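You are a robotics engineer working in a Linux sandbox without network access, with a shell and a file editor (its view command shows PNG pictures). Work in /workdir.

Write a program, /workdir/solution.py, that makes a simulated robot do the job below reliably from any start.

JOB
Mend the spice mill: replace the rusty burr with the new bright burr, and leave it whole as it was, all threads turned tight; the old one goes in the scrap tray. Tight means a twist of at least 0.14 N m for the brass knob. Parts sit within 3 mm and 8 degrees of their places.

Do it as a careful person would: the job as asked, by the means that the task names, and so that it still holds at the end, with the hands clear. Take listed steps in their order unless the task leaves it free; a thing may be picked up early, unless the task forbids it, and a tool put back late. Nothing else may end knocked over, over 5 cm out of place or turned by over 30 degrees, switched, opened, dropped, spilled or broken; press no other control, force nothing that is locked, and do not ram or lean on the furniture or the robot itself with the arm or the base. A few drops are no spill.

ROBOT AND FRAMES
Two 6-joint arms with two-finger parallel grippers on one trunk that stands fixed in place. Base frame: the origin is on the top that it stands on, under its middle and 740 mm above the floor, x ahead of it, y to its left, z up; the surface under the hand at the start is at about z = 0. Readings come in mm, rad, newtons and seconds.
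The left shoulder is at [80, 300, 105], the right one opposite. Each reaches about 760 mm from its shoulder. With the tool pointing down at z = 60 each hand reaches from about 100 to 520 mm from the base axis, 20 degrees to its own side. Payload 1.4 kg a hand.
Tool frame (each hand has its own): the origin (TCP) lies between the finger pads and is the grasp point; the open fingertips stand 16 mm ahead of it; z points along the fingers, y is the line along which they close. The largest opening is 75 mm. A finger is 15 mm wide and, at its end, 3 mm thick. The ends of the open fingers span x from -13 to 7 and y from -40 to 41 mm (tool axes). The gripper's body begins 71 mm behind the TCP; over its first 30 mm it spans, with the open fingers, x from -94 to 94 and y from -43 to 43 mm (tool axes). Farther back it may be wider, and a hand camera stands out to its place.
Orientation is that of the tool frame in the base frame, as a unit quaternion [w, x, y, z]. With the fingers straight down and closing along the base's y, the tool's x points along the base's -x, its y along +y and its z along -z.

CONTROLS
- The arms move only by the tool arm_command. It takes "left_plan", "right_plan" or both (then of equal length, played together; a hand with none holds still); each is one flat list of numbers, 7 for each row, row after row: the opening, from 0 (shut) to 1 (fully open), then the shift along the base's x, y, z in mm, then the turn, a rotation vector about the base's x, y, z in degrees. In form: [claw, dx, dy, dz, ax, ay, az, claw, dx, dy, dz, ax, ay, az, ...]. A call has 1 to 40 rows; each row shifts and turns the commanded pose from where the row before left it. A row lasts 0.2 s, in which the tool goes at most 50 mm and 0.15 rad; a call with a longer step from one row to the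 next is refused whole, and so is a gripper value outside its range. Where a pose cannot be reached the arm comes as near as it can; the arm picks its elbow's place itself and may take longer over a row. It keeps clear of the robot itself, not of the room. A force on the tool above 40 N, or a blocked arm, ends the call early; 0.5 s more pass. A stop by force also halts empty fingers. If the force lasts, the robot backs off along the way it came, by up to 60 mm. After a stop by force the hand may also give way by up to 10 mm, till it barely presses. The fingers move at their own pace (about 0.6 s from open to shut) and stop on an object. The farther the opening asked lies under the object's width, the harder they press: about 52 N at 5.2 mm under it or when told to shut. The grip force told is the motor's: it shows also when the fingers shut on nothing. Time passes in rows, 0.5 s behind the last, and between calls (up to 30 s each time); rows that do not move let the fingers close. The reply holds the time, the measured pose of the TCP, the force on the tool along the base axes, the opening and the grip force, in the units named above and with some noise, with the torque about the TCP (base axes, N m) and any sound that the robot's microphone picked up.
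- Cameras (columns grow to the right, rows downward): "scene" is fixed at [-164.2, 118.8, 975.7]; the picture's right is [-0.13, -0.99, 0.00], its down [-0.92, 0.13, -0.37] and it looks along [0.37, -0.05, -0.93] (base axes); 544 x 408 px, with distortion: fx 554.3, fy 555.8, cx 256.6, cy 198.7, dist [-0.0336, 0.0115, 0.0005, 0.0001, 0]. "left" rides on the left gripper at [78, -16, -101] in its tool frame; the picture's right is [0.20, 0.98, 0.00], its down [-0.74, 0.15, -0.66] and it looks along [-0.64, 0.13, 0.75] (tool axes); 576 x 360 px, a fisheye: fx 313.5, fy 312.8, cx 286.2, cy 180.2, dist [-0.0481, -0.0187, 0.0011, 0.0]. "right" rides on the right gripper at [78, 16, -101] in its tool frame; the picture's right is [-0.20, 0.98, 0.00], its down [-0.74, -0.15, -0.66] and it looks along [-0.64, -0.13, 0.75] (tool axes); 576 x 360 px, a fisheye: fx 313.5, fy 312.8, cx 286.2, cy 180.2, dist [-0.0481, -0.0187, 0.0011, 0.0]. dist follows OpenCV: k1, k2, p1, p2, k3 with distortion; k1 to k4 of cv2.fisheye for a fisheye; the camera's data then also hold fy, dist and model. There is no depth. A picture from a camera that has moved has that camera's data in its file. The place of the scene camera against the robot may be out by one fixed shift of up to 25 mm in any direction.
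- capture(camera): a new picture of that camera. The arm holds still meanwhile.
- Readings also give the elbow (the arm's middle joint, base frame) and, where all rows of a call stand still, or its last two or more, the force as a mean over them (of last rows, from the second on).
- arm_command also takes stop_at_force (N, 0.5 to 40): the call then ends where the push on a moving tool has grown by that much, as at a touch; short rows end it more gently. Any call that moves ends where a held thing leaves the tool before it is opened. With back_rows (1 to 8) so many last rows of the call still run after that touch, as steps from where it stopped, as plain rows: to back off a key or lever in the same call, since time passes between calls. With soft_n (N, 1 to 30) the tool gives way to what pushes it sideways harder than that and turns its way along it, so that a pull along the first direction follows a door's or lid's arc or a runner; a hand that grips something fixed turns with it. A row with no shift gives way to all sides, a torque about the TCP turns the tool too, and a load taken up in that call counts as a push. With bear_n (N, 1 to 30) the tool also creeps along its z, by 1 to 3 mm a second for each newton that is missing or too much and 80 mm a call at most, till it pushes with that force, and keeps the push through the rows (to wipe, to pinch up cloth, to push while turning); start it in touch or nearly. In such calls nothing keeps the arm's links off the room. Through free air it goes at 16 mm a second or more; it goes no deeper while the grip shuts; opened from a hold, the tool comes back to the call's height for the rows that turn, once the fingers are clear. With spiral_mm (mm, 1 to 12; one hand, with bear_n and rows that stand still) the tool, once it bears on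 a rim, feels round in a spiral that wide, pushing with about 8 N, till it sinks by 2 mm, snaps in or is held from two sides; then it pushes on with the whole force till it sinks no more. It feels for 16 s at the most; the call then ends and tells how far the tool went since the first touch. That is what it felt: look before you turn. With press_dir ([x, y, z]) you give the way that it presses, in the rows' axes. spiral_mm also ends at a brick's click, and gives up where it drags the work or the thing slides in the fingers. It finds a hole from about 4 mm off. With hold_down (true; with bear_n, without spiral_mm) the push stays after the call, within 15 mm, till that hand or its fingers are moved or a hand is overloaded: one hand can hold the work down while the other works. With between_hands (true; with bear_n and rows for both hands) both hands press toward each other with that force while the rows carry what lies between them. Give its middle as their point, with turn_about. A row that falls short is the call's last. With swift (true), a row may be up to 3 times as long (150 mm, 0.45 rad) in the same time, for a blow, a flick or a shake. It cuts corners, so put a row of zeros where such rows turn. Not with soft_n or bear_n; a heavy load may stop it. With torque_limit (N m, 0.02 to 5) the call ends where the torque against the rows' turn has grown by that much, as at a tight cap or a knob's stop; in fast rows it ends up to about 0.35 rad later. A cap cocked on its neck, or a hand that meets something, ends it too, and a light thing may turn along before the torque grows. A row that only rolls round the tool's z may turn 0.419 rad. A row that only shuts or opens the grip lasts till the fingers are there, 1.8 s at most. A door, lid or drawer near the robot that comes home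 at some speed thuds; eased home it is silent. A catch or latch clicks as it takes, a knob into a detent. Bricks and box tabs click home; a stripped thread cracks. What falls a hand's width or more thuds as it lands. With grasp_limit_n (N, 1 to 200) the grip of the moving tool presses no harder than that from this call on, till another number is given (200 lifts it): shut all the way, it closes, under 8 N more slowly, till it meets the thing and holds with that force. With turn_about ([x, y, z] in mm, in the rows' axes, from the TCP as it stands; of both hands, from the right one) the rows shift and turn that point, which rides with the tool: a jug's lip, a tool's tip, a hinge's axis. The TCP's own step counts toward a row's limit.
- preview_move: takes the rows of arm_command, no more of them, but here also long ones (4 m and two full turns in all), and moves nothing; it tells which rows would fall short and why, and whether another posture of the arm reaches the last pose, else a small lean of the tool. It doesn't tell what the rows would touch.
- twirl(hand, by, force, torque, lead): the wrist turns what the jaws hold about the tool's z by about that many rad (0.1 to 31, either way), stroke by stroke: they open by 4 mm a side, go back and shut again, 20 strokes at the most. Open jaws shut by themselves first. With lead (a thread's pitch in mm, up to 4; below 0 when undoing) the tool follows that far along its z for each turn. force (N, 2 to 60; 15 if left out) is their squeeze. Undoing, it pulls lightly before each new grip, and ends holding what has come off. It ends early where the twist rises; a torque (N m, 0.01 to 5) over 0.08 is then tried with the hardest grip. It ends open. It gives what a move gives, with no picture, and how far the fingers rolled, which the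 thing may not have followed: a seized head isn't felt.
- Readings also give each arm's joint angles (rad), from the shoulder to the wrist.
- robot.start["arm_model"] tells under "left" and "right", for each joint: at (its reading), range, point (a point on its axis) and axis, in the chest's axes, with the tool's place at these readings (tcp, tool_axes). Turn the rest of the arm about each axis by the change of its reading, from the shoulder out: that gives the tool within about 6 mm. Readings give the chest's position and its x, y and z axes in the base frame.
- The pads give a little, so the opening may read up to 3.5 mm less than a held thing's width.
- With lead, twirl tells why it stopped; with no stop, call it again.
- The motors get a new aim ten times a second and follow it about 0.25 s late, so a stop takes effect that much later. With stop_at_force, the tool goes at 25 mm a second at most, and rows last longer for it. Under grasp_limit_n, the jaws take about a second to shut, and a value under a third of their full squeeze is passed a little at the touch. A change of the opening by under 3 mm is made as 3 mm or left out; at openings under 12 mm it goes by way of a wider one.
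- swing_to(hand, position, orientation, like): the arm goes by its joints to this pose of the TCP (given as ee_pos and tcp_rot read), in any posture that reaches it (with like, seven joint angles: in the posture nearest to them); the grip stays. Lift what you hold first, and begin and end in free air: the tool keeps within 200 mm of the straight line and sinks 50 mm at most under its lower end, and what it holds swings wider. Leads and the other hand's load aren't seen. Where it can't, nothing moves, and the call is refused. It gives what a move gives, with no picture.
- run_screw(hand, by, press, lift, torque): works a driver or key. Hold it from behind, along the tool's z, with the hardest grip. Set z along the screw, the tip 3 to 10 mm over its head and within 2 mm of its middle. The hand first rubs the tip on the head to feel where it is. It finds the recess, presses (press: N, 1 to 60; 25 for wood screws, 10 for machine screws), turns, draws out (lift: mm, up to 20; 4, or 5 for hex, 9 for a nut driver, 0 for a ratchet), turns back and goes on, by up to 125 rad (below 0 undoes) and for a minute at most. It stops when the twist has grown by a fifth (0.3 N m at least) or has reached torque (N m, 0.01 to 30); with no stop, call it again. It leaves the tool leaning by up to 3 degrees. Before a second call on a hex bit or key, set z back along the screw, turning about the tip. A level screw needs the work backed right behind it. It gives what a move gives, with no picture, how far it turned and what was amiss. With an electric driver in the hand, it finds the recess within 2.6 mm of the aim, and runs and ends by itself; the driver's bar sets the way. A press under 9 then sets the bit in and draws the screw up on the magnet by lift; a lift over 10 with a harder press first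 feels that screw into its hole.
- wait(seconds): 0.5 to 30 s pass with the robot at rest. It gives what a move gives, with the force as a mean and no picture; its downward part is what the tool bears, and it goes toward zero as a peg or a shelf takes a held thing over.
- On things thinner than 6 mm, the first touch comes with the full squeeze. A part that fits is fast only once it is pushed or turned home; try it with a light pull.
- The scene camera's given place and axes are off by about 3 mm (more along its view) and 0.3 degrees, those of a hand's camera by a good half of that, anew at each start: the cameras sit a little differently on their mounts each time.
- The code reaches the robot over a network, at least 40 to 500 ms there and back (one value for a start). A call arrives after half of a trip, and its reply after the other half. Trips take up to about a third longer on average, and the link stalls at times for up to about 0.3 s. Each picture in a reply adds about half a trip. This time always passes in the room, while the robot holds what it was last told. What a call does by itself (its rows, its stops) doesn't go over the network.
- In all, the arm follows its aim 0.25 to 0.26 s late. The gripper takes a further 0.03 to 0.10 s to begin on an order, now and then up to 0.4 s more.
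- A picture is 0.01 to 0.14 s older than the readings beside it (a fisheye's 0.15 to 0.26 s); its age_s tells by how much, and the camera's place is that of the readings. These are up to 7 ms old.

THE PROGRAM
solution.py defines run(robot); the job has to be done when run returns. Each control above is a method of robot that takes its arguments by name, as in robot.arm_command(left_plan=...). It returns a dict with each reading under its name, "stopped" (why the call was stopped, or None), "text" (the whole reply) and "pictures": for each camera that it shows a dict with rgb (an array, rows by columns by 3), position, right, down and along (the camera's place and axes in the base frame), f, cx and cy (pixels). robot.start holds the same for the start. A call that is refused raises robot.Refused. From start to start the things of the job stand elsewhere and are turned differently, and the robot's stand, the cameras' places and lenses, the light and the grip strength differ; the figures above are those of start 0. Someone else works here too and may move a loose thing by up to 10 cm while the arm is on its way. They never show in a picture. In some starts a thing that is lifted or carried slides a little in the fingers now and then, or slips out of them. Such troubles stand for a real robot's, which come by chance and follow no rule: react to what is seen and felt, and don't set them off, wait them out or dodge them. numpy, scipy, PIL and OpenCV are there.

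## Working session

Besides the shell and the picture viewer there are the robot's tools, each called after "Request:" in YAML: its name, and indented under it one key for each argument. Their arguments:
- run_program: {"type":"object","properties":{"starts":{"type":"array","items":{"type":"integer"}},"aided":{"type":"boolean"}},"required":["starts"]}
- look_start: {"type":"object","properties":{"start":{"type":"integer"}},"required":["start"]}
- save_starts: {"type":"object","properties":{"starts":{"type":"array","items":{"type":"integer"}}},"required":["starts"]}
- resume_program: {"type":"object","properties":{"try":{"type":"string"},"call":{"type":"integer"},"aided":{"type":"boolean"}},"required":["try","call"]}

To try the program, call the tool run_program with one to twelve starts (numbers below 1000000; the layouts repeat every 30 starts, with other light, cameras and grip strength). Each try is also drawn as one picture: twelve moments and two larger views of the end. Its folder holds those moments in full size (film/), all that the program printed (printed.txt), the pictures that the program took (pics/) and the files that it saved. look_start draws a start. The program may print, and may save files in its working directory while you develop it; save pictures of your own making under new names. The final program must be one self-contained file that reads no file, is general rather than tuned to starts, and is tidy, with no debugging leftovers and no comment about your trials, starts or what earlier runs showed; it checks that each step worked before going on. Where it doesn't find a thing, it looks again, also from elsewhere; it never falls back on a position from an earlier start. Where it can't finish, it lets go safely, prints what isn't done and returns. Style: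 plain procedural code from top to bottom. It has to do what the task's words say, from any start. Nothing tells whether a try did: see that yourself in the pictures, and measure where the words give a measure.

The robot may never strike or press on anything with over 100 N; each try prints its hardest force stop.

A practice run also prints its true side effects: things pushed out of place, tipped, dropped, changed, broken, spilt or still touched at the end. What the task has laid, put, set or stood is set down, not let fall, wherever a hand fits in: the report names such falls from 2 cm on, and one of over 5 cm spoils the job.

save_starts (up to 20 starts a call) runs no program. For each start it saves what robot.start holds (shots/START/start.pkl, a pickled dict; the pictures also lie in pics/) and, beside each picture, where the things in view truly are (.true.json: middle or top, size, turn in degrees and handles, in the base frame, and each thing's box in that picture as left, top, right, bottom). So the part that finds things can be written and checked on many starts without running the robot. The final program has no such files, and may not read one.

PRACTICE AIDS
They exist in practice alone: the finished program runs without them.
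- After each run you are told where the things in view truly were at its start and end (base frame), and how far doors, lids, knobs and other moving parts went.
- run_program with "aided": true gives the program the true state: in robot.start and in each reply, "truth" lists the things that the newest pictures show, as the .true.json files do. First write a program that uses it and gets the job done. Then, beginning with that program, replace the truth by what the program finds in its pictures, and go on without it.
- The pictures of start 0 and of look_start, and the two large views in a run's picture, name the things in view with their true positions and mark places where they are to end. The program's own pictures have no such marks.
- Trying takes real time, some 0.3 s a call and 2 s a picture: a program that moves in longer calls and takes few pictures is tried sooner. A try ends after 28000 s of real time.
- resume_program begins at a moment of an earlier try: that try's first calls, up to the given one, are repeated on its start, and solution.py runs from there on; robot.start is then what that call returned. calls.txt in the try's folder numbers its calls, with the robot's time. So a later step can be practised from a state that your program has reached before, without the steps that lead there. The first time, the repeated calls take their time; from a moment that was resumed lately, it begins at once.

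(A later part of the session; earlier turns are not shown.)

```bash
cd /workdir; cat dev/d_vision.py
```

```text
# ---------------------------------------------------------------- pictures

def project(view, points):
    """Pixels of points that are given in the camera's axes."""
    lens, k = view.lens, view.lens["dist"]
    x, y, z = points[..., 0], points[..., 1], points[..., 2]
    if lens["model"] == "fisheye":
        r = np.hypot(x, y) + 1e-9
        t = np.arctan2(r, z)
        s = t * (1 + k[0] * t ** 2 + k[1] * t ** 4 + k[2] * t ** 6 + k[3] * t ** 8) / r
        u, v = x * s, y * s
    else:
        x, y = x / z, y / z
        r2 = x * x + y * y
        s = 1 + k[0] * r2 + k[1] * r2 ** 2 + k[4] * r2 ** 3
        u = x * s + 2 * k[2] * x * y + k[3] * (r2 + 2 * x * x)
        v = y * s + 2 * k[3] * x * y + k[2] * (r2 + 2 * y * y)
    return np.stack([lens["f"] * u + lens["cx"], lens["fy"] * v + lens["cy"]], -1)


def pixels(view, points):
    return project(view, apply(inv(view.camera), points))


def sight_lines(view, uv):
    """Unit directions, in the base axes, of the lines of sight through pixels."""
    lens = view.lens
    K = np.array([[lens["f"], 0, lens["cx"]], [0, lens["fy"], lens["cy"]], [0, 0, 1]])
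    undistort = cv2.fisheye.undistortPoints if lens["model"] == "fisheye" else cv2.undistortPoints
    flat = undistort(np.asarray(uv, float).reshape(-1, 1, 2), K, np.array(lens["dist"], float)).reshape(-1, 2)
    return unit(np.c_[flat, np.ones(len(flat))]) @ view.camera[:3, :3].T


def at_height(view, uv, z):
    lines, eye = sight_lines(view, uv), view.camera[:3, 3]
    return eye + lines * ((z - eye[2]) / np.minimum(lines[:, 2:], -1e-3))


def lookup(image, uv):
    uv = np.asarray(uv, np.float32)
    flat = uv.reshape(-1, uv.shape[-2], 2)
    out = np.concatenate([cv2.remap(image, flat[k:k + 30000], None, cv2.INTER_LINEAR, borderMode=cv2.BORDER_REPLICATE)
                          for k in range(0, len(flat), 30000)])
    return out.reshape(uv.shape[:-1] + image.shape[2:])


def in_picture(view, uv, margin=4):
    height, width = view.rgb.shape[:2]
    inside = (uv[..., 0] > margin) & (uv[..., 0] < width - margin) & (uv[..., 1] > margin) & (uv[..., 1] < height - margin)
    if view.lens["model"] == "fisheye":
        inside &= np.hypot(uv[..., 0] - view.lens["cx"], uv[..., 1] - view.lens["cy"]) < 290
    return inside


def entry(piece, eye, points, grow):
    """How far along the way from eye to each point the grown piece begins (inf where it is missed)."""
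    start = piece.planes[:, :3] @ eye + piece.planes[:, 3] - grow
    slope = (points - eye) @ piece.planes[:, :3].T
    with np.errstate(divide="ignore", invalid="ignore"):
        t = -start / slope
    enter, leave = np.where(slope < 0, t, 0).max(1), np.where(slope >= 0, t, np.inf).min(1)
    return np.where(enter < leave, enter, np.inf)


def visible(view, points, pieces):
    """Which of points the picture shows, past the fingers and pieces."""
    uv = pixels(view, points)
    shown = in_picture(view, uv) & (lookup(view.free.astype(np.float32), uv[:, None])[:, 0] > 0.5)
    for piece in pieces:
        if not piece.mark:
            shown[shown] = entry(piece, view.camera[:3, 3], points[shown], 0.0) > 1
    return shown


def outline(view, shape, T, others=(), spacing=2.0):
    """Visible points of the contours of a shape at T: in its own axes, as pixels, with outward normals."""
    to_camera, eye = inv(view.camera) @ T, apply(inv(T), view.camera[:3, 3])
    points, along, owner = [], [], []
    for k, piece in enumerate(shape):
        seen = apply(to_camera, piece.corners)
        flat = view.lens["f"] * seen[:, :2] / np.maximum(seen[:, 2:], 5)
        loop = cv2.convexHull(flat.astype(np.float32), returnPoints=False).ravel()
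        loop = np.r_[loop, loop[0]]
        run = np.r_[0, np.cumsum(np.linalg.norm(np.diff(project(view, seen[loop]), axis=0), axis=1) + 1e-6)]
        stops = np.arange(min(spacing, run[-1]) / 2, run[-1], spacing)
        edge = np.searchsorted(run, stops) - 1
        way = np.diff(piece.corners[loop], axis=0)[edge]
        points.append(piece.corners[loop[edge]] + way * ((stops - run[edge]) / np.diff(run)[edge])[:, None])
        along.append(unit(way))
        owner.append(np.full(len(stops), k))
    points, along, owner = np.vstack(points), np.vstack(along), np.concatenate(owner)
    uv = project(view, apply(to_camera, points))
    shown, outer = in_picture(view, uv) & (apply(to_camera, points)[:, 2] > 10), np.ones(len(points), bool)
    marks = np.array([piece.mark for piece in shape])[owner]
    for k, piece in enumerate(shape):
        if not piece.mark:
            depth = np.where(owner == k, np.inf, entry(piece, eye, points, np.where(marks, -0.3, 0.4)[:, None]))
            shown &= depth > 1
            outer &= np.isinf(depth) & ~marks
    for piece in others:
        if not piece.mark:
            shown &= entry(piece, view.camera[:3, 3], apply(T, points), 1.0) > 1
    tangent = unit(project(view, apply(to_camera, points + 0.1 * along)) - uv)
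    return SimpleNamespace(points=points[shown], uv=uv[shown], normals=np.c_[tangent[:, 1], -tangent[:, 0]][shown],
                           outer=outer[shown])


def outlines(view, parts, T, others, spacing):
    """The colour cue and the outline of each of parts, (shape, cue) pairs, that shows."""
    for k, (shape, cue) in enumerate(parts):
        around = [piece for j, part in enumerate(parts) if j != k for piece in placed(part[0], T)]
        line = outline(view, shape, T, [*others, *around], spacing)
        if len(line.uv):
            yield cue, line


def cue_edges(cue, uv, normals, reach):
    """For each contour point: where, along its normal, the cue drops most, and by how much."""
    s = np.arange(-reach - 3, reach + 3.1, 0.5)
    total = np.cumsum(lookup(cue, uv[:, None] + normals[:, None] * s[:, None]), axis=1)
    drop, s = (2 * total[:, 6:-6] - total[:, :-12] - total[:, 12:]) / 6, s[6:-6] + 0.25
    best = np.argmax(drop * np.exp(-(s / reach) ** 2 / 4), axis=1)
    return s[best], drop[np.arange(len(best)), best]


def colour_edges(rgb, uv, normals):
    """For each contour point: the nearby step in colour, to a fraction of a pixel, and its size."""
    s = np.arange(-3.5, 3.6, 0.25)
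    line = lookup(rgb, uv[:, None] + normals[:, None] * s[:, None])
    step = line[:, 2:8].mean(1) - line[:, -8:-2].mean(1)
    level, s = np.einsum("nsk,nk->ns", line, unit(step)), s[2:-2]
    slope = np.maximum(level[:, :-4] - level[:, 4:], 0)
    peak = s[np.argmax(slope * np.exp(-s * s / 8), axis=1)]
    slope = np.maximum(slope - 0.4 * slope.max(1, keepdims=True), 0) * (np.abs(s - peak[:, None]) < 1.6)
    return (slope * s).sum(1) / (slope.sum(1) + 1e-9), np.linalg.norm(step, axis=1)


def ramp(x, low, high):
    return np.clip((x - low) / (high - low), 0, 1).astype(np.float32)


def cover(view, pieces):
    """The pixels that pieces take up, with a narrow border."""
    mask = np.zeros(view.rgb.shape[:2], np.uint8)
    for piece in pieces:
        points = apply(inv(view.camera), scatter([piece])) if not piece.mark else np.zeros((0, 3))
        points = points[unit(points)[:, 2] > 0.3]
        if len(points) > 2:
            cv2.fillConvexPoly(mask, cv2.convexHull(project(view, points).astype(np.int32)), 1)
    return cv2.dilate(mask, np.ones((7, 7))) > 0


def standing_out(channel):
    """A colour channel less what it is in the wider surroundings."""
    small = np.uint8(np.clip(128 + 200 * channel[::4, ::4], 0, 255))
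    return channel - (cv2.resize(cv2.medianBlur(small, 33), channel.shape[::-1]) - 128.0) / 200


def new_view(picture, camera, hidden):
    """A picture with its colours judged against the table's, which fills most of it."""
    view = SimpleNamespace(lens=picture, rgb=picture["rgb"].astype(np.float32), camera=camera, hidden=hidden)
    height, width = view.rgb.shape[:2]
    grid = np.stack(np.meshgrid(np.arange(width), np.arange(height)), -1)
    view.free = ~cover(view, hidden) & in_picture(view, grid, 0)
    spots = grid[::6, ::6][view.free[::6, ::6]]
    ground = at_height(view, spots, 0)
    near = np.hypot(ground[:, 0] - 150, ground[:, 1] / 2) < 250
    spots = spots[near] if near.sum() > 200 else spots
    logs = np.log(cv2.GaussianBlur(view.rgb, (0, 0), 0.7) + 8)
    channels = np.dstack([logs.mean(2), logs[..., 0] - logs[..., 1], logs[..., 1] - logs[..., 2]])
    light, red, yellow = np.moveaxis(channels - np.median(channels[spots[:, 1], spots[:, 0]], axis=0), 2, 0)
    view.light, view.red, view.yellow = light, red, yellow
    view.cues = {"red": (0.6 * ramp(red, 0.06, 0.18) + 0.4 * ramp(red, 0.18, 0.45)) * ramp(yellow, 0.45, 0.2)
                 * ramp(red - yellow, 0, 0.1),
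                 "brass": ramp(yellow, 0.3, 0.6),
                 "rust": ramp(red, 0.2, 0.35) * ramp(yellow, 0.08, 0.18) * ramp(yellow, 0.65, 0.5),
                 "wood": ramp(yellow, 0.05, 0.12) * ramp(red, 0.02, 0.06) * ramp(light, -0.4, -0.1),
                 "tin": ramp(red, -0.02, -0.05) * ramp(yellow, 0.04, 0.0) * ramp(light, -1.0, -0.7),
                 "steel": np.maximum(ramp(standing_out(light), 0.06, 0.2), ramp(standing_out(yellow), -0.015, -0.04))
                 * ramp(red, 0.12, 0.06) * ramp(yellow, 0.12, 0.06) * ramp(light, -0.5, -0.25),
                 "paper": np.max([ramp(yellow, -0.025, -0.05), ramp(light, 0.25, 0.4), ramp(red, 0.06, 0.12)], axis=0),
                 "black": ramp(light, -0.6, -1.0) * ramp(red, 0.35, 0.15) * ramp(yellow, 0.45, 0.25)}
    return view


def edges_near(view, parts, T, reach, others):
    """The contour points of parts at T, their normals, the edges within reach of them, and how clear these are."""
    found = [np.zeros((0, 8))]
    for cue, line in outlines(view, parts, T, [*view.hidden, *others], 2.0 if reach < 6 else 4.0):
        if cue is None or reach < 3:
            offset, contrast = colour_edges(view.rgb, line.uv, line.normals)
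            weight = ramp(contrast, 4, 25)
        else:
            offset, drop = cue_edges(view.cues[cue], line.uv, line.normals, reach)
            weight = ramp(drop, 0.2, 0.5) * line.outer
        found.append(np.c_[line.points, line.normals, line.uv + line.normals * offset[:, None], weight])
    return np.split(np.vstack(found), [3, 5, 7], axis=1)


def misses(view, T, points, normals, targets, weights):
    """How far contour points lie from their edges, the edges' weights, and how the points move with T."""
    to_camera, world = inv(view.camera), apply(T, points)
    uv = project(view, apply(to_camera, world))
    slope = np.stack([((project(view, apply(to_camera, world + 0.01 * e)) - uv) * normals).sum(1) * 100
                      for e in np.eye(3)], 1)
    return ((targets - uv) * normals).sum(1), weights[:, 0], np.c_[slope, np.cross(world - T[:3, 3], slope)]


def fit(views, parts, T, spread, reaches, others=()):
    """Moves the frame T of parts, (shape, cue) pairs, till their contours lie on the pictures' edges.

    spread is how far T may be out (mm, degrees); reaches (pixels) are the searches, from wide to fine.
    """
    first, prior = T, np.diag(1 / np.r_[spread[:3], np.radians(spread[3:])] ** 2)
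    for reach in reaches:
        edges, noise = [edges_near(view, parts, T, reach, others) for view in views], max(0.5, reach / 4)
        for _ in range(4):
            miss, weights, J = map(np.concatenate, zip(*(misses(view, T, *seen) for view, seen in zip(views, edges))))
            if not len(miss):
                return SimpleNamespace(T=first, information=prior, count=0, support=0.0)
            w = weights / (1 + (miss / noise) ** 2) / (2 * noise) ** 2
            information = J.T @ (J * w[:, None]) + prior
            T = displaced(T, np.linalg.solve(information, J.T @ (w * miss) - prior @ difference(first, T)))
    return SimpleNamespace(T=T, information=information, count=len(miss),
                           support=float(np.mean((np.abs(miss) < 1.5 * noise) & (weights > 0.2))))


def edge_strength(view, mask=True, grow=1):
    """For eight directions, stacked one under the other: how clearly the colour changes that way at each pixel."""
    logs = np.log(cv2.GaussianBlur(view.rgb, (0, 0), 0.9) + 25)
    gx, gy = (cv2.Sobel(logs, cv2.CV_32F, *order, scale=1 / 8) for order in ((1, 0), (0, 1)))
    layers = []
    for a in np.arange(8) * np.pi / 8:
        across, along = (np.linalg.norm(gx * float(np.cos(b)) + gy * float(np.sin(b)), axis=2) for b in (a, a + np.pi / 2))
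        layers.append(np.sqrt(ramp(across - along, 0.004, 0.08)) * (view.free & mask))
    return cv2.dilate(np.vstack(layers), np.ones((grow, grow)))


def likeness(view, strength, parts, T, shifts=np.zeros((1, 3)), others=()):
    """How well parts, moved from T by each of shifts, suit the picture's edges and colours."""
    to_camera, total, count = inv(view.camera), np.zeros(len(shifts)), 8
    for cue, line in outlines(view, parts, T, others, 4.0):
        seen = apply(to_camera @ T, line.points) + (shifts @ to_camera[:3, :3].T)[:, None]
        uv = project(view, seen.astype(np.float32))
        layer = np.round(np.arctan2(line.normals[:, 1], line.normals[:, 0]) * 8 / np.pi) % 8
        score = lookup(strength, uv + np.c_[0 * layer, layer * view.rgb.shape[0]])
        if cue:
            inside, outside = (lookup(view.cues[cue], uv + side * line.normals) for side in (-3, 3))
            score = 0.6 * score + 0.4 * np.where(line.outer, inside - outside, np.maximum(inside, outside))
        total, count = total + (score * in_picture(view, uv)).sum(1), count + len(line.uv)
    return total / count


def likeness_in_all(views, strengths, parts, T, shifts=np.zeros((1, 3)), others=()):
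    return np.mean([likeness(view, strength, parts, T, shifts, others + view.hidden)
                    for view, strength in zip(views, strengths)], axis=0)


def slide(view, parts, T, span, others=()):
    """Shifts T across the line of sight, by up to span pixels, to where the parts' contours suit their cues best."""
    steps = np.arange(-span, span + 1, 2)
    shifts = np.stack(np.meshgrid(steps, steps), -1).reshape(-1, 1, 2)
    score = -1e-3 * np.linalg.norm(shifts[:, 0], axis=1)
    for shape, cue in parts:
        line = outline(view, shape, T, others, 5.0)
        uv, out = line.uv[line.outer], line.normals[line.outer] * 3
        if cue and len(uv):
            image = cv2.blur(view.cues[cue] * view.free, (3, 3))
            score += (lookup(image, uv - out + shifts) - lookup(image, uv + out + shifts)).sum(1)
    eye = view.camera[:3, 3]
    line = sight_lines(view, pixels(view, T[:3, 3]) + shifts[np.argmax(score)])[0]
    return frame(T[:3, :3], eye + line * np.linalg.norm(T[:3, 3] - eye)), score.max()
```

```bash
cd /workdir; cat dev/e_plan.py
```

```text
# ---------------------------------------------------------------- keeping clear

REST = np.radians([-25.0, -36.0, 112.0, 80.0, 90.0, 0.0])
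TRAVEL_MARGIN, OTHER_ARMS_ROOM = 16.0, 185.0


def on_mill(job, z, yaw=0.0):
    """A frame on the mill's axis at height z."""
    return shift(*job.mill[:2, 3], z) @ spin(yaw)


def nearest_arm(job):
    return min(job.arms, key=lambda arm: distance(arm, job.mill[:3, 3]))


def placed_things(job, but=()):
    """The pieces of all parts whose places are known and that are not in a hand."""
    left_out = [*but, *(arm.load for arm in job.arms)]
    return [piece for thing in vars(job.things).values() if thing.T is not None and not any(thing is other for other in left_out)
            for piece in placed(thing.shape, thing.T)]


def standing_about(job, but=()):
    return placed_things(job, but) + ([] if job.tray is None else placed(TRAY, job.tray))


def lost(job):
    return [thing for thing in vars(job.things).values() if thing.T is None]


def leaning(footprint):
    """The room that is left to something which stands on footprint and leans away from the robot."""
    return solid([(x + back, y, z) for x, y in footprint for back, z in ((0, 0), (180, 500), (800, 0), (800, 500))])


def obstacles(job, but=(), mill=MILL + SHAFT):
    """What the hand must not touch."""
    pieces = standing_about(job, but) + TRUNK + SHOULDERS + job.unknown + job.background
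    if lost(job) or job.tray is None:
        pieces.append(UNSEEN)
    return bundle(pieces if job.mill is None else pieces + placed(mill, job.mill))


def bundle(pieces):
    planes = [piece.planes for piece in pieces if not piece.mark]
    return np.vstack(planes).astype(np.float32), np.cumsum([0] + [len(p) for p in planes[:-1]])


def clearances(scene, points):
    """How far points stay from each piece of the scene."""
    planes, firsts = scene
    return np.maximum.reduceat(planes[:, :3] @ points.T.astype(np.float32) + planes[:, 3:], firsts).min(1)


def clearance(scene, points):
    return clearances(scene, points).min()


def moving_points(arm):
    points = hand_points(arm.opening if arm.load is None else arm.gap)
    return points if arm.load is None else np.vstack([points, apply(arm.load.in_hand, arm.load.points)])


def route(job, arm, goal, detours=0):
    """A joint path to the angles goal: up as far as needed, across and down; None if there is no free one.

    With detours, so many other postures are tried on the way, and the ends of the path may lie in narrow places.
    """
    scene, points = obstacles(job), moving_points(arm)

    def column(q, height):
        T = pose(arm, q)
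        rise = height - T[2, 3]
        return [q] + ((trace(arm, between(T, shift(z=rise) @ T), q, give=60) or []) if rise > 5 else [])

    def gaps(q):
        moved = apply(pose(arm, q), points)
        return np.r_[clearances(scene, moved), moved[:, 2].min()]

    def across(stops, margins):
        path = [q for a, b in zip(stops, stops[1:]) for q in np.linspace(a, b, int(np.abs(b - a).max() / 0.09) + 2)[1:]]
        return path if all(np.all(gaps(q) > margins) for q in path[::3] + path[1::3] + path[2::3]) else None

    for height in (0, 80, 120, 160, 195, 230, 270):
        up, down = column(arm.q, height), column(goal, height)[::-1]
        path = across([up[-1], down[0]], np.full(1, TRAVEL_MARGIN)) if gaps(up[-1]).min() > TRAVEL_MARGIN else None
        if path:
            return up[1:] + path + down
    for height in (195, 160, 230) if detours else ():
        up, down = column(arm.q, height), column(goal, height)[::-1]
        margins = np.min([gaps(up[-1]) - 1, gaps(down[0]) - 1], axis=0).clip(-12, TRAVEL_MARGIN)
        stops = sorted(arm.lookouts, key=lambda q: np.linalg.norm(q - up[-1]) + np.linalg.norm(q - down[0]))
        for stop in [up[-1]] + stops[:8 * detours:8]:
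            path = across([up[-1], stop, down[0]], margins)
            if path:
                return up[1:] + path + down
    return None


def travel(job, arm, goal):
    """Takes the arm to the joint angles goal, once the other arm has made room."""
    for other in job.arms:
        if other is not arm and not other.resting:
            rest(job, other)
    lead_to(job, arm, goal)


def lead_to(job, arm, goal):
    arm.resting = False
    follow(arm, route(job, arm, goal, 100))


def rest(job, arm):
    lead_to(job, arm, REST)
    arm.resting = True


def go(job, arm, T, within=None, give=8.0):
    travel(job, arm, within_reach(arm, joints_for(arm, T, give=give)))
    if within:
        move(arm, T, within, give=give)


# ---------------------------------------------------------------- choosing grasps and places

def grasps(thing, grips, leans):
    """Ways to take the thing with level jaws: the tool's frame G, its lean and the grip.

    In the hopper the fingertips may also pinch it from any side.
    """
    floor, tips = apply(thing.T, thing.points)[:, 2].min(), np.array([[x, 0, 16] for x in (-5, 7)])
    for grip in grips:
        T = thing.T @ grip.T
        if grip.is_round:
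            yaws = heading(T[:3, 2]) + np.arange(0, 360, 15 if abs(T[2, 2]) > 0.9 or in_mill(thing) else 180)
        else:
            yaws = heading(T[:3, 1]) + np.array([90, -90]) if abs(T[2, 1]) < 0.62 else []
        for yaw, lean, back in product(yaws, leans, (0, 5, 10) if in_mill(thing) else (0,)):
            G = tool_pose(T[:3, 3], yaw, lean)
            G = G @ shift(z=min(-back, (floor + 0.5 - apply(G, tips)[:, 2].min()) / G[2, 2]))
            yield SimpleNamespace(G=G, lean=lean, grip=grip)


def jaw_frame(in_hand, grip):
    """A frame, in the tool's axes, midway between the jaws at the grip: z is the grip's, y the jaws' line."""
    T = in_hand @ grip.T
    z = unit(T[:3, 2] * (1, 0, 1))
    return frame(np.c_[np.cross((0, 1, 0), z), (0, 1, 0), z], T[:3, 3] * (1, 0, 1))


def gripped(in_hand, grip):
    """A thing's frame in the hand once the jaws have squared it and drawn it to their middle."""
    jaws = jaw_frame(in_hand, grip)
    return jaws @ spin(heading((inv(jaws) @ in_hand @ grip.T)[:3, 0])) @ inv(grip.T)


def backed(G):
    """Where the hand waits before it takes a thing at G, and after it has let go of it."""
    return G @ shift(z=-55)


def awkwardness(arm, G):
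    """How far a tool frame is from the arm's easiest ones."""
    turn = wrap(heading(np.cross(G[:3, 1], UP)) - facing(arm, G[:3, 3]))
    return (turn / 70) ** 2 + ((distance(arm, G[:3, 3]) - 240) / 150) ** 2


def whim(job):
    """A cost by chance, so that what has just failed is tried in another way."""
    return job.failures * job.random.random()


@lru_cache
def open_hand(opening):
    return hand_points(opening)


def above_table(G):
    points = open_hand(50)
    return apply(G, points[points[:, 2] < -20])[:, 2].min() > 6


def hand_room(arm, scene, G, opening):
    """How far the open hand stays from everything at G and behind it; negative if it cannot get there."""
    room = min(clearance(scene, apply(G, open_hand(opening))), distance(arm, G[:3, 3] * (1, -1, 1)) - OTHER_ARMS_ROOM)
    if room < 0 or not above_table(G) or joints_for(arm, G) is None or joints_for(arm, backed(G), give=12) is None:
        return -1.0
    return min(room, *(clearance(scene, apply(T, open_hand(opening))) for T in (G @ shift(z=-28), backed(G))))


def allowed(job, arm, G):
    """Whether the robot's guard against touching itself lets the hand come down to G, with a little room to spare."""
    way_back = [shift(x, y, -6) @ G for x, y in ((6, 0), (0, 6), (-6, 0), (0, -6))] + [G, backed(G), shift(z=50) @ backed(G)]
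    path = [q for q in (joints_for(arm, T, give=60) for T in way_back[::-1]) if q is not None]
    objection = preview(arm, [*np.linspace(arm.q, path[0], 9)[1:-1], *path])
    makes_room = not all(other.resting for other in job.arms if other is not arm)
    return "robot's body" not in objection and (makes_room or "other arm" not in objection)


def closes_freely(scene, itself, G, opening, width):
    """Whether the open fingers pass the thing itself, and meet nothing else as they close."""
    return clearance(itself, apply(G, open_hand(opening))) > 1 and all(
        clearance(scene, apply(G, open_hand(gap))) > -0.5 for gap in (width, (opening + width) / 2))


def choose_grasp(job, thing, grips, leans, serves, arms=None):
    """The best of the thing's grasps, with its arm, such that serves(arm, in_hand) holds; or None."""
    scene = obstacles(job, [thing] + mounted(job) * thing.mounted, [] if thing.mounted else HOLLOW_MILL + SHAFT)
    itself, best = bundle(placed(thing.shape, thing.T)), None
    options = [(awkwardness(arm, grasp.G) + abs(grasp.lean - leans[0]) / 25 + 0.02 * grasp.G[2, 3] + whim(job), arm, grasp)
               for arm in arms or job.arms for grasp in grasps(thing, grips, leans)]
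    for cost, arm, grasp in sorted(options, key=lambda option: option[0]):
        if best and cost > best.cost:
            break
        opening = opening_for(thing, grasp.grip)
        room = hand_room(arm, scene, grasp.G, opening)
        cost += max(0, 22 - room) / (1.5 if in_mill(thing) else 4)
        if (room > 0.5 and (best is None or cost < best.cost)
                and closes_freely(scene, itself, grasp.G, opening, grasp.grip.width)
                and serves(arm, gripped(inv(grasp.G) @ thing.T, grasp.grip))
                and (thing.mounted or allowed(job, arm, grasp.G))):
            best = SimpleNamespace(**vars(grasp), cost=cost, arm=arm)
    return best


def opening_for(thing, grip):
    return grip.width + (9 if in_mill(thing) else 20)


def choose_shove(job, thing):
    """An arm, the frames in which its shut fingers begin and end a push that frees the thing, and the push; or None."""
    scene, itself = obstacles(job, but=[thing], mill=HOLLOW_MILL + SHAFT), bundle(placed(thing.shape, thing.T))
    points, hand, ways = apply(thing.T, thing.points), open_hand(0), []
    middle = np.r_[points[:, :2].mean(0), points[:, 2].min() + 1.5]
    for way in [length * spin(yaw)[:3, 0] for length in (30, 60) for yaw in range(0, 360, 20)]:
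        gaps = [clearance(scene, points + part * way) for part in (0, 0.2, 0.5, 1)]
        remoteness = min(abs(distance(arm, middle + way) - 260) for arm in job.arms)
        if min(gaps) > min(gaps[0], 5) - 2:
            ways.append((remoteness / 5 - min(gaps[-1], 70) + 10 * whim(job), way))
    for _, way in sorted(ways, key=lambda option: option[0]):
        for arm in sorted(job.arms, key=lambda arm: distance(arm, middle)):
            for turn, lean in product((0, 30, -30, 60, -60, 90, -90), (0, 20, -20, 40, -33)):
                G = tool_pose(middle, facing(arm, middle) + turn, lean) @ shift(z=-16)
                starts = (shift(*-back * unit(way)) @ G for back in range(15, 70, 4))
                first = next((T for T in starts if clearance(itself, apply(T, hand)) > 6), None)
                if first is not None and hand_room(arm, scene, first, 0) > 1:
                    last = shift(*way + 6 * unit(way)) @ first
                    if all(hand_room(arm, scene, T, 0) > 1 for T in between(first, last)):
                        return SimpleNamespace(arm=arm, first=first, last=last, way=way)
    return None


def in_mill(thing):
    """Whether a thing has fallen into the hopper or onto the mill."""
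    return thing.T is not None and not thing.mounted and apply(thing.T, thing.middle)[2] > 48


def mounted(job):
    return [thing for thing in vars(job.things).values() if thing.mounted]


def can_lift(job, arm, in_hand, yaw, low, high):
    """Whether the arm can move a thing, held like this, along the mill's axis."""
    return all(joints_for(arm, on_mill(job, z, yaw) @ inv(in_hand)) is not None for z in (high, low))


def places(job, arm, thing, in_hand, spots, attitude):
    """Frames, the best first, for setting a held thing down in that attitude on one of spots, (cost, point) pairs."""
    if not above_table(resting(thing, attitude, spots[0][1]) @ inv(in_hand)):
        return
    scene, options, waiting = obstacles(job, but=[thing]), [], []
    yaw = heading(np.cross((attitude @ inv(in_hand))[:3, 1], UP))
    for cost, spot in spots:
        for turn in range(-90, 91, 30):
            T = resting(thing, spin(facing(arm, spot) + turn - yaw) @ attitude, spot)
            options.append((cost + awkwardness(arm, T @ inv(in_hand)) + whim(job), T, spot))
    for cost, T, spot in sorted(options, key=lambda option: option[0]):
        while waiting and waiting[0][0] < cost:
            yield waiting.pop(0)[1]
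        room = hand_room(arm, scene, T @ inv(in_hand), 50)
        if spot[2] == 0:
            room = min(room, clearance(scene, apply(T, thing.points)) - 20)
        if room > 4:
            insort(waiting, (cost + max(0, 25 - room) / 4, T), key=lambda option: option[0])
    yield from (T for _, T in waiting)


def free_spots(job, arm, thing):
    """Places on the table where a thing is out of the way, each with its cost, cheapest near the mill."""
    scene, worker = obstacles(job, but=[thing]), nearest_arm(job)
    loose = [other.T[:2, 3] for other in vars(job.things).values()
             if other is not thing and other.T is not None and not other.mounted]
    spots = []
    for spot in table_grid(0, 25).reshape(-1, 3):
        room = clearance(scene, spot + [[0, 0, 10], [0, 0, 70]]) if 140 < distance(arm, spot) < 420 and spot[0] > 50 else 0
        if room > 35:
            crowding = sum(max(0, 140 - np.linalg.norm(spot[:2] - other)) for other in loose) + 3 * max(0, 70 - room)
            remoteness = np.linalg.norm(spot[:2] - job.mill[:2, 3]) / 2 + 2 * max(0, distance(worker, spot) - 360)
            spots.append(((crowding + remoteness) / 30, spot))
    if not spots:
        raise Trouble(f"there is no free place for the {thing.name}")
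    return sorted(spots, key=lambda spot: spot[0])[:60]
```

```bash
cd /workdir; cat dev/f_find.py
```

```text
# ---------------------------------------------------------------- looking, and learning where the hands truly are

AREA = ((-40, 560), (-480, 480))
NEAR_SIDE, CONVINCING = 330.0, 0.45
UNSEEN = block(*AREA, (0, 72))


def look(arm):
    picture = arm.robot.capture(camera=arm.side)["pictures"][arm.side]
    axes = Rotation.from_matrix(np.array([picture["right"], picture["down"], picture["along"]]).T).as_matrix()
    arm.q = inverse(arm, frame(axes, picture["position"]) @ inv(CAMERA_MOUNT[arm.side]), arm.q)[0]
    view = new_view(picture, pose(arm) @ arm.mount, placed(gripper(arm.gap), pose(arm)))
    view.arm, view.q, view.tool = arm, arm.q, pose(arm)
    return view


def renew(view):
    """Brings a picture's place up to date with the calibration."""
    tool = pose(view.arm, view.q)
    view.hidden = placed(view.hidden, tool @ inv(view.tool))
    view.tool, view.camera = tool, tool @ view.arm.mount


def wake(arm):
    """Draws the hand back from where it starts and finds, from the outline of its fingers, how its camera sits."""
    base = arm.points[0]
    move(arm, tool_pose((base[0] + 190, base[1], 160), 0, 5), give=20)
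    for turn in (-40, -10, -70):
        move(arm, tool_pose((base[0] + 170, base[1], 175), turn * np.sign(base[1]), 8), give=20)
        view = look(arm)
        bare = SimpleNamespace(**{**vars(view), "hidden": view.hidden[4:]})
        found = fit([bare], [(gripper(arm.gap)[:4], "black")], view.tool, (2.5, 2.5, 2.5, 0.1, 0.1, 0.1), (14, 10, 7, 4, 2, 2))
        if found.support > 0.5:
            arm.mount = inv(found.T) @ view.camera
            break
    arm.open_view = view
    plan_lookouts(arm)


def plan_lookouts(arm):
    """Lists postures to look from, with their cameras' frames."""
    base, arm.lookouts = arm.points[0], []
    for radius in range(140, 400, 50):
        for height, lean in ((105, 0), (150, 0), (200, 15), (250, 30), (315, 45)):
            q = joints_for(arm, tool_pose((base[0] + radius, base[1], height), 0, lean))
            if q is not None:
                arm.lookouts += [np.r_[swing, q[1:5], roll] for swing in np.radians(range(-30, 121, 10))
                                 for roll in np.radians(range(-110, 111, 22))]
    arm.cameras = np.array([pose(arm, q) @ arm.mount for q in arm.lookouts])


def prospects(arm, cameras, points, near, far):
    """How well each camera frame would show each point: clear of the fingers, steeply and from close by."""
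    offsets = points - cameras[:, None, :3, 3]
    seen, length = offsets @ cameras[:, :3, :3], np.linalg.norm(offsets, axis=2)
    clear = cv2.erode(arm.open_view.free.astype(np.uint8), np.ones((25, 25)), borderValue=0)
    uv = project(arm.open_view, seen)
    shown = lookup(clear, uv) * in_picture(arm.open_view, uv) * (seen[..., 2] > 0.5 * length)
    return shown * ramp(length, far, near) * ramp(-offsets[..., 2] / length, 0.3, 1.0)


def look_at(job, points, near, far, arms=None, weights=1.0, unlike=()):
    """Takes the picture that shows most of points, from another side than the views unlike.

    Gives it together with how well it shows each point.
    """
    points, options = np.reshape(points, (-1, 3)), []
    blocking = [] if job.mill is None else [turned((45, 0), (52, RIM), at=job.mill[:2, 3])]
    for arm in arms or [arm for arm in job.arms if arm.load is None]:
        quality = prospects(arm, arm.cameras, points, near, far)
        effort = np.abs(np.array(arm.lookouts) - arm.q).max(1) + 2 * arm.resting
        liking = 1 - 0.04 * effort - 0.3 * min(job.failures, 1) * job.random.random(len(effort))
        for view in unlike:
            liking *= 0.3 + 0.7 * ramp(np.linalg.norm(arm.cameras[:, :3, 3] - view.camera[:3, 3], axis=1), 0, 120)
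        for k in np.argsort(-(quality * weights).sum(1) * liking)[:200]:
            for piece in blocking:
                quality[k] *= entry(piece, arm.cameras[k, :3, 3], points, 3.0) > 0.97
            options.append(((quality[k] * weights).sum() * liking[k], arm, arm.lookouts[k], quality[k]))
    scene, hand = obstacles(job), open_hand(FULL_GAP)
    for score, arm, q, quality in sorted(options, key=lambda option: -option[0]):
        if score > 0 and clearance(scene, apply(pose(arm, q), hand)) > TRAVEL_MARGIN + 6 and route(job, arm, q, 10):
            travel(job, arm, q)
            if arm.opening < FULL_GAP:
                set_opening(arm, FULL_GAP)
            return look(arm), quality
    raise Trouble("there is no place to look from")


def table_grid(z, step):
    x, y = np.meshgrid(np.arange(*AREA[0], step), np.arange(*AREA[1], step))
    return np.dstack([x, y, np.full(x.shape, z)])


def level_map(view, z, step, known=(), reach=480):
    """The level z over the table as a grid: its points, their pixels, and which of them the picture shows."""
    points = table_grid(z, step)
    seen = apply(inv(view.camera), points)
    uv, length = project(view, seen), np.linalg.norm(seen, axis=2)
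    free = lookup((view.free & ~cover(view, known)).astype(np.float32), uv) > 0.99
    return points, uv, free & in_picture(view, uv) & (seen[..., 2] > 0.4 * length) & (length < reach)


def near_to(points, near, radius=36):
    """Which of points lie over or under the surroundings of near; all do where near is None."""
    return near is None or np.linalg.norm(points[..., :2] - near[:2], axis=-1) < radius


def moved(image, dx, dy):
    return np.roll(image, (-round(dy), -round(dx)), (0, 1))


def peak(score):
    return np.unravel_index(np.argmax(score), score.shape)


def calibrate(job):
    """Fits the joints' offsets and the mill's place to all sightings of the mill."""
    def misfit(x):
        mill = shift(x[0], x[1], RIM) @ spin(x[2])
        offsets = {arm.side: np.radians(x[3 + 6 * k:9 + 6 * k]) for k, arm in enumerate(job.arms)}
        return np.concatenate([x[3:] / 1.5] + [weight @ difference(mill, forward(arm, q + offsets[arm.side])[0] @ seen)
                                               for arm, q, seen, weight in job.sightings])

    first = np.r_[job.mill[:2, 3], heading(job.mill[:3, 0]), np.degrees(np.concatenate([arm.offsets for arm in job.arms]))]
    x = least_squares(misfit, first, method="lm").x
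    mill = shift(x[0], x[1], RIM) @ spin(x[2])
    for thing in mounted(job):
        thing.T = mill @ inv(job.mill) @ thing.T
    job.mill = mill
    for k, arm in enumerate(job.arms):
        arm.offsets = np.radians(x[3 + 6 * k:9 + 6 * k])


def sight_mill(job, view, span=16):
    """Fits the mill into a picture and improves the calibration by it; tells whether it was seen well."""
    arm, knob = view.arm, job.things.knob
    marks = [knob] if knob.mounted and abs(knob.T[2, 3] - KNOB_SEAT) < 0.1 else []
    parts = [(MILL, "red")] + [(placed(KNOB[:1], shift(z=KNOB_SEAT - RIM)), "brass") for _ in marks]
    T = slide(view, parts, job.mill, span)[0]
    others = placed(standing_about(job, marks), T @ inv(job.mill))
    if arm.load:
        others += placed(arm.load.shape, view.tool @ arm.load.in_hand)
    found = fit([view], parts, T, (15, 15, 15, 3, 3, 5), (min(span * 0.6, 16), 8, 6, 4, 2, 2), others)
    if found.support < 0.85:
        sight = view.camera[:3, 3] - found.T[:3, 3]
        starts = [displaced(found.T, np.r_[part * sight, 0, 0, 0]) for part in (-0.04, 0.04)]
        found = max([found] + [fit([view], parts, T, (15, 15, 15, 3, 3, 5), (4, 2, 2, 2), others) for T in starts],
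                    key=lambda one: one.support)
    if found.support < 0.6 or found.count < 120:
        return False
    noise = 4 * np.linalg.inv(found.information) + np.diag(np.r_[[0.8] * 3, np.radians([0.3, 0.3, 0.6])] ** 2)
    seen = inv(view.tool) @ found.T
    job.sightings.append((arm, view.q, seen, np.linalg.inv(np.linalg.cholesky(noise))))
    calibrate(job)
    top, arm.trim = (0, 0, KNOB_SEAT - RIM), np.zeros(3)
    arm.trim = apply(job.mill, top) - apply(pose(arm, view.q) @ seen, top)
    renew(view)
    return True


# ---------------------------------------------------------------- finding things

def crank_sweep(job):
    return turned((85, 100), (85, 146), at=job.mill[:2, 3])


def spot_on_shaft(job, thing, views):
    """The frame of a thing that sits on the mill's shaft, in its seat or a little higher; None if views do not show it there."""
    others = placed_things(job, [thing]) + placed(SHAFT, job.mill)
    parts = [(BURR, None)] if thing.seat == BURR_SEAT else thing.parts
    strengths, rises, best = [edge_strength(view, grow=2) for view in views], np.arange(-3, 14)[:, None] * UP, (0, None)
    for yaw in range(0, 360 if thing is job.things.crank else 90, 4):
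        T = on_mill(job, thing.seat, yaw)
        scores = likeness_in_all(views, strengths, parts, T, rises, others)
        best = max(best, (scores.max(), shift(*rises[np.argmax(scores)]) @ T), key=lambda one: one[0])
    score, T = best
    job.score = score
    if score < (CONVINCING if parts[0][1] else 0.6):
        return None
    fits = [fit([view], parts, T, (2, 2, 2, 3, 3, 15), (2, 2, 2, 2), others) for view in views]
    return T @ spin(np.median([heading((inv(T) @ found.T)[:3, 0]) for found in fits]))


def look_over_mill(job, views, radius):
    """Adds a picture of the top of the mill, from a new side, to views."""
    top = [apply(on_mill(job, z, yaw), (r, 0, 0)) for z, r in ((RIM, 40), (130, radius)) for yaw in range(0, 360, 45)]
    views.append(look_at(job, top, 110 + radius, 310 + radius, [nearest_arm(job)], unlike=views)[0])
    sight_mill(job, views[-1])


def find_on_shaft(job, thing, least_views=2):
    """Looks from several sides whether a thing sits on the shaft, and notes how; gives the pictures."""
    views, is_crank = [], thing is job.things.crank
    job.unknown = [crank_sweep(job)] if thing.T is None or job.things.crank.mounted else []
    thing.T, thing.mounted, thing.last_seen = None, False, job.mill[:3, 3]
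    while thing.T is None and len(views) < 4:
        look_over_mill(job, views, 80 if is_crank else 35)
        if len(views) >= least_views:
            thing.T = spot_on_shaft(job, thing, views[-2:])
    thing.mounted, job.unknown = thing.T is not None, []
    return views


def evidence(job, view, cue, points, known):
    """What a picture says about something of that colour at each of points: from -3 (no) over 0 (hidden) to 1 (yes)."""
    if cue == "steel":
        hopper = cover(view, placed([turned((42, -3), (42, -2))], job.mill))
        throat = cover(view, placed([turned((22, -40), (22, -30))] + SHAFT, job.mill))
        says = np.where(hopper & ~throat, 1 - 4 * ramp(view.cues["red"], 0.15, 0.5), 0)
    else:
        says = 4 * ramp(cv2.dilate(view.cues[cue], np.ones((3, 3))), 0.1, 0.5) - 3
    return lookup(says.astype(np.float32), pixels(view, points)[:, None])[:, 0] * visible(view, points, known)


def likely_frames(job, thing, views, known):
    """Frames in which a thing fills what the views show of its colours about the mill, the best first, with how well."""
    step, size = 3.0, np.array([61, 61, 54])
    corner = job.mill[:3, 3] * (1, 1, 0) - (90, 90, 0)
    cells = corner + step * np.indices(size).reshape(3, -1).T
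    taken = np.any([np.max(cells @ piece.planes[:, :3].T + piece.planes[:, 3], axis=1) < -1
                    for piece in known if not piece.mark], axis=0)
    fields, cores = [], []
    for shape, cue in thing.parts:
        fields.append(np.where(taken, -3, np.mean([evidence(job, view, cue, cells, known) for view in views], axis=0)))
        core = np.vstack([0.85 * p + 0.15 * p.mean(0) for p in (scatter([piece]) for piece in shape if not piece.mark)])
        cores.append(job.random.permutation(core)[:120 // len(thing.parts)])

    def fill(turns, places):
        total = 0
        for field, core in zip(fields, cores):
            index = np.round((core @ turns.as_matrix().transpose(0, 2, 1) + (places - corner)[:, None]) / step)
            total = total + field[np.ravel_multi_index(np.moveaxis(index.astype(int), 2, 0), size, mode="clip")].mean(1)
        return total / len(cores)

    seeds, count, tries = cells[(fields[-1] > 0.6) & (cells[:, 2] > 30)], 400, 16
    if len(seeds) < 20:
        return []
    turns = Rotation.random(30000, job.random)
    places = job.random.choice(seeds, len(turns)) - turns.apply(job.random.choice(cores[-1], len(turns)))
    best = np.argsort(-fill(turns, places))[:count]
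    for spread in np.geomspace(1, 0.1, 16):
        turns, places = turns[best.repeat(tries)], places[best.repeat(tries)]
        jolts = spread * job.random.normal(size=(count * tries, 6)) * np.tile(np.arange(tries) / tries, count)[:, None]
        wobble, pivots = Rotation.from_rotvec(0.6 * jolts[:, 3:]), turns.apply(cores[-1].mean(0))
        turns, places = wobble * turns, places + pivots - wobble.apply(pivots) + 7 * jolts[:, :3]
        fills = fill(turns, places)
        best = np.argmax(fills.reshape(count, tries), axis=1) + tries * np.arange(count)
    return [(fills[k], frame(turns[k].as_matrix(), places[k])) for k in best[np.argsort(-fills[best])]]


def spot_in_mill(job, thing, views):
    """The frame of a thing that lies anyhow in or on the mill, or None."""
    known, bare = placed(HOLLOW_MILL + SHAFT, job.mill) + placed_things(job, [thing]), [(thing.shape, None)]
    strengths, shifts = [edge_strength(view, grow=2) for view in views], 2.0 * (np.indices((5, 5, 5)).reshape(3, -1).T - 2)
    starts = [(1.0, thing.T)] if thing.mounted else []
    for fill, T in likely_frames(job, thing, views, known)[:200]:
        if fill > 0.15:
            scores = likeness_in_all(views, strengths, bare, T, shifts, known)
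            starts.append((scores.max(), shift(*shifts[np.argmax(scores)]) @ T))
    frames = [T for _, T in sorted(starts, key=lambda start: -start[0])]
    for count in (24, 6):
        fits = sorted((fit(views, bare, T, (3, 3, 3, 10, 10, 10), (2, 2, 2, 2), known) for T in frames[:count]),
                      key=lambda found: -found.support)
        frames = [found.T for found in fits]
    job.scores = [found.support for found in fits]; job.score = max(job.scores, default=0)
    return frames[0] if fits and fits[0].support > 0.35 else None


def find_in_mill(job, thing):
    """Looks whether a thing sits on the shaft, hangs crooked on it or lies in the hopper; tells whether it does."""
    T = spot_in_mill(job, thing, find_on_shaft(job, thing, 4))
    if T is None or not (thing.mounted and tilt(T) < 10 and near_to(T[:3, 3], job.mill[:3, 3], 4)):
        thing.T, thing.mounted = T, False
    return thing.mounted or in_mill(thing)


def seated(thing):
    return thing.mounted and thing.T[2, 3] < thing.seat + 3.5


def mill_at(job, views, spot):
    """Tries the mill's shape on the pictures at spot, and tells whether it suits; a drawing of the mill does not."""
    turns = [shift(*spot[:2], RIM) @ spin(yaw) for yaw in range(0, 360, 15)]
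    job.mill = max(turns, key=lambda T: sum(slide(view, [(MILL, "red")], T, 30, view.hidden)[1] for view in views))
    if sum(sight_mill(job, view, 36) for view in views) < 2:
        job.mill, job.sightings = None, []
    return job.mill is not None


def find_mill(job):
    """Looks for the mill where the pictures agree that something broad and red stands; gives the pictures."""
    cells = table_grid(50, 40).reshape(-1, 3)
    weights, views, votes = np.exp(-((cells[:, 0] - 200) / 150) ** 2 - (cells[:, 1] / 200) ** 2), [], 0
    job.mill, job.unknown = None, [block(*AREA, (0, 140))]
    for count in range(8):
        views.append(look_at(job, cells, 500, 800, [job.arms[count // 2 % 2]], weights, views)[0])
        points, uv, shown = level_map(views[-1], 50, 4, reach=700)
        votes += cv2.blur(shown * (lookup(views[-1].cues["red"], uv) - 0.3), (23, 23))
        untried = votes * (count >= 3)
        while untried.max() > 0.6:
            spot = points[peak(untried)]
            if mill_at(job, views, spot):
                return views
            untried[near_to(points, spot, 80)] = 0
    raise Trouble("the mill cannot be found")


def study_mill(job):
    """Looks at the mill from close by with both hands, and notes how its parts sit."""
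    things, views = job.things, []
    things.knob.T, things.rusty.T = on_mill(job, KNOB_SEAT), on_mill(job, BURR_SEAT)
    things.knob.mounted = things.rusty.mounted = True
    around = [apply(on_mill(job, z, yaw), (r, 0, 0)) for z, r in ((0, 50), (RIM, 52), (140, 75)) for yaw in range(0, 360, 45)]
    job.unknown = [crank_sweep(job)]
    for arm in sorted(job.arms, key=lambda arm: arm.resting):
        for _ in range(3):
            views.append(look_at(job, around, 260, 520, [arm], unlike=views)[0])
            sight_mill(job, views[-1], 30)
    for view in views:
        view.arm.trim = np.zeros(3)
        renew(view)
    T = spot_on_shaft(job, things.crank, views)
    if T is None:
        raise Trouble("the crank cannot be seen on the mill")
    job.crank_yaw = heading(T[:3, 0])
    things.crank.T, things.crank.mounted, job.unknown = on_mill(job, CRANK_SEAT, job.crank_yaw), True, []
    things.rusty.T = on_mill(job, BURR_SEAT, job.crank_yaw)
    return views


def map_background(job, views):
    """Notes what else stands on the table, such as the leaflet: broad patches that no picture shows as bare table."""
    points = table_grid(0, 4)
    odd, seen = 0.5 * (points[..., 0] > NEAR_SIDE), 0.5
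    for view in views:
        renew(view)
        _, uv, shown = level_map(view, 0, 4, placed(MILL, job.mill) + TRUNK, 650)
        odd, seen = odd + lookup(view.cues["paper"], uv) * shown, seen + shown
    taken = (cv2.blur(odd / seen, (9, 9)) > 0.5) & (points[..., 0] > 200) & ~near_to(points, job.tray[:3, 3], 90)
    taken = cv2.dilate(cv2.morphologyEx(taken.astype(np.uint8), cv2.MORPH_OPEN, np.ones((9, 9))), np.ones((11, 11)))
    count, labels = cv2.connectedComponents(taken)
    patches = [points[labels == label][:, :2] for label in range(1, count)]
    job.background = [leaning([(AREA[0][1], -900), (AREA[0][1], 900)])]
    job.background += [leaning(patch[ConvexHull(patch).vertices]) for patch in patches if np.ptp(patch[:, 1]) > 170]


def match(view, parts, frames, spots, known, whole=False):
    """How well parts suit the picture in the best of frames, moved to the best of spots; and their frame there.

    With whole, each of the parts has to show.
    """
    coarse, fine = edge_strength(view, ~cover(view, known), 3), edge_strength(view)
    tiles, starts, best = (spots[:, :2] - spots[:, :2].min(0, initial=1000)) // 75 @ (1, 100), [], (0.0, None)
    for tile in np.unique(tiles):
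        middle = spots[tiles == tile].mean(0)
        shifts = spots[tiles == tile] - middle
        for T in frames:
            scores = likeness(view, coarse, parts, shift(*middle) @ T, shifts)
            starts.append((scores.max(), shift(*middle + shifts[np.argmax(scores)]) @ T))
    for _, T in sorted(starts, key=lambda start: -start[0])[:6]:
        found = fit([view], parts, T, (5, 5, 3, 2, 2, 8), (4, 2, 2, 2), known)
        overall, *each = (likeness(view, fine, some, found.T, others=known + view.hidden)[0]
                          for some in [parts] + [[part] for part in parts])
        if found.count > 60 and (not whole or min(each) > 0.3):
            best = max(best, ((overall + found.support) / 2, found.T), key=lambda one: one[0])
    return best


def spot_tray(job, view, near=None):
    """The tray's frame, or None. Unlike the leaflet, which is as pale, it has the table all round it."""
    known = placed(MILL, job.mill) + TRUNK + [piece for thing in mounted(job) for piece in placed(thing.shape, thing.T)]
    points, uv, shown = level_map(view, 0, 4, known)
    tin = lookup(view.cues["tin"], uv) * shown
    inner, middle, outer = (cv2.boxFilter(tin, -1, (size, size), normalize=False) for size in (21, 41, 53))
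    spots = points[(inner > 110) & (outer - middle < 0.5 * inner) & near_to(points, near, 70)]
    frames = [spin(yaw) for yaw in range(0, 180, 6)]
    score, T = match(view, [(TRAY[:1], "tin"), (TRAY[1:], None)], frames, spots, known)
    job.score = score
    return shift(*T[:2, 3]) @ spin(heading(T[:3, 0])) if score > CONVINCING else None


def square_yaw(view, T, others=()):
    """Fits a burr's top into a picture, however its square is turned."""
    tries = [fit([view], [(BURR, None)], T @ spin(yaw), (3, 3, 2, 0.5, 0.5, 12), (4, 2, 2), others) for yaw in range(0, 90, 15)]
    return max(tries, key=lambda found: found.support)


def floor_at(job, points):
    if job.tray is None:
        return 0.0
    return TRAY_FLOOR * np.all(np.abs(apply(inv(job.tray), points)[..., :2]) < (60, 45), axis=-1)


def spot_bore(job, view, near=None):
    """The frame of the bright burr where it stands upright, from the dark bore in its light top; or None."""
    points, uv, shown = level_map(view, 71.5, 1, TRUNK, 420)
    light = lookup(view.light, uv)
    rim = np.min([moved(light, 6.2 * np.cos(a), 6.2 * np.sin(a)) for a in np.arange(12) * np.pi / 6], axis=0)
    tint = cv2.blur(lookup(np.maximum(view.red, np.abs(view.yellow)), uv), (13, 13))
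    score = (np.minimum(rim, 0.3) - cv2.blur(light, (5, 5))) * (tint < 0.2) * (rim > -0.45) * shown * near_to(points, near)
    if score.max() < 0.5:
        return None
    found = square_yaw(view, shift(*points[peak(score)][:2]), placed(MILL, job.mill))
    return found.T if found.support > 0.4 else None


def spot_lying(job, view, thing, near=None):
    """The frame of a thing in whichever attitude of rest suits the picture best, the noted one in doubt; or None."""
    known = placed(MILL + SHAFT, job.mill) + TRUNK + placed_things(job, [thing])
    points, uv, shown = level_map(view, 12, 3, known, 380)
    colour = cv2.blur(lookup(view.cues[thing.parts[0][1]], uv) * shown, (3, 3))
    spots = points[shown & (cv2.dilate(colour, np.ones((17, 17))) > 0.5) & near_to(points, near)]
    spots[:, 2] = floor_at(job, spots)
    best, lying = CONVINCING, None
    job.score = 0; job.scores = []
    for rest in thing.rests:
        frames = [resting(thing, spin(yaw) @ rest, np.zeros(3)) for yaw in range(0, 360, 12)]
        score, T = match(view, thing.parts, frames, spots, known, whole=thing.T is None)
        job.score = max(job.score, score); job.scores.append(round(score, 2))
        if score > CONVINCING and thing.T is not None and (rest[2, :3] @ thing.T[2, :3] > 0.9):
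            score += 0.1
        if score > best:
            best, lying = score, T
    return lying


def alike(points, A, B):
    """Whether a shape takes up about the same room at A as at B."""
    a, b = apply(A, points), apply(B, points)
    offset = b.mean(0) - a.mean(0)
    return np.linalg.norm(offset) < 30 and KDTree(a + offset).query(b)[0].max() < 16


def search(job, name, spot, points, around, views=()):
    """Looks over the table, from around on, till spot finds a frame for points that a second, closer look bears out."""
    cells = table_grid(30, 30).reshape(-1, 3)
    weights = 1 / (1 + (np.linalg.norm(cells[:, :2] - around[:2], axis=1) / 110) ** 4)
    size, views, tried = np.ptp(points, axis=0).max() / 2 + 5, list(views), []
    for _ in range(20 + len(views)):
        if views:
            view = views.pop()
            renew(view)
        else:
            view, quality = look_at(job, cells, 300, 450, weights=weights, unlike=tried[-2:])
            weights = weights * (1 - 0.85 * np.minimum(1.5 * quality, 1))
            tried.append(view)
        first, seen_from = spot(view, None), [view]
        while first is not None and len(seen_from) < 4:
            there = apply(first, points).mean(0) * (1, 1, 0)
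            patch = there + [(x, y, z) for x in (-size, 0, size) for y in (-size, 0, size) for z in (10, 45)]
            seen_from.append(look_at(job, patch, 170 + size, 500, unlike=seen_from)[0])
            second = spot(seen_from[-1], there)
            if second is not None and alike(points, first, second):
                return second
            first = second
    raise Trouble(f"the {name} cannot be found")


def find_tray(job, views=()):
    around = (job.mill if job.tray is None else job.tray)[:3, 3]
    job.tray = search(job, "scrap tray", lambda view, near: spot_tray(job, view, near), scatter(TRAY), around, views)


def find(job, thing, views=()):
    """Looks for a loose thing, first on the mill if it was lost there, and notes where it is."""
    def spot(view, near):
        if near is not None and near_to(near, job.mill[:3, 3], 130):
            sight_mill(job, view)
        standing = spot_bore(job, view, near) if thing is job.things.bright else None
        return spot_lying(job, view, thing, near) if standing is None and thing.last_seen is not None else standing

    around = job.mill[:3, 3] if thing.last_seen is None else thing.last_seen
    if thing.last_seen is not None:
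        thing.last_seen = job.mill[:3, 3]
        if near_to(around, job.mill[:3, 3], 85) and find_in_mill(job, thing):
            return
    thing.T = None
    T = search(job, thing.name, spot, thing.points, around, views)
    thing.T = settled(thing, T, floor_at(job, apply(T, thing.middle)))
```

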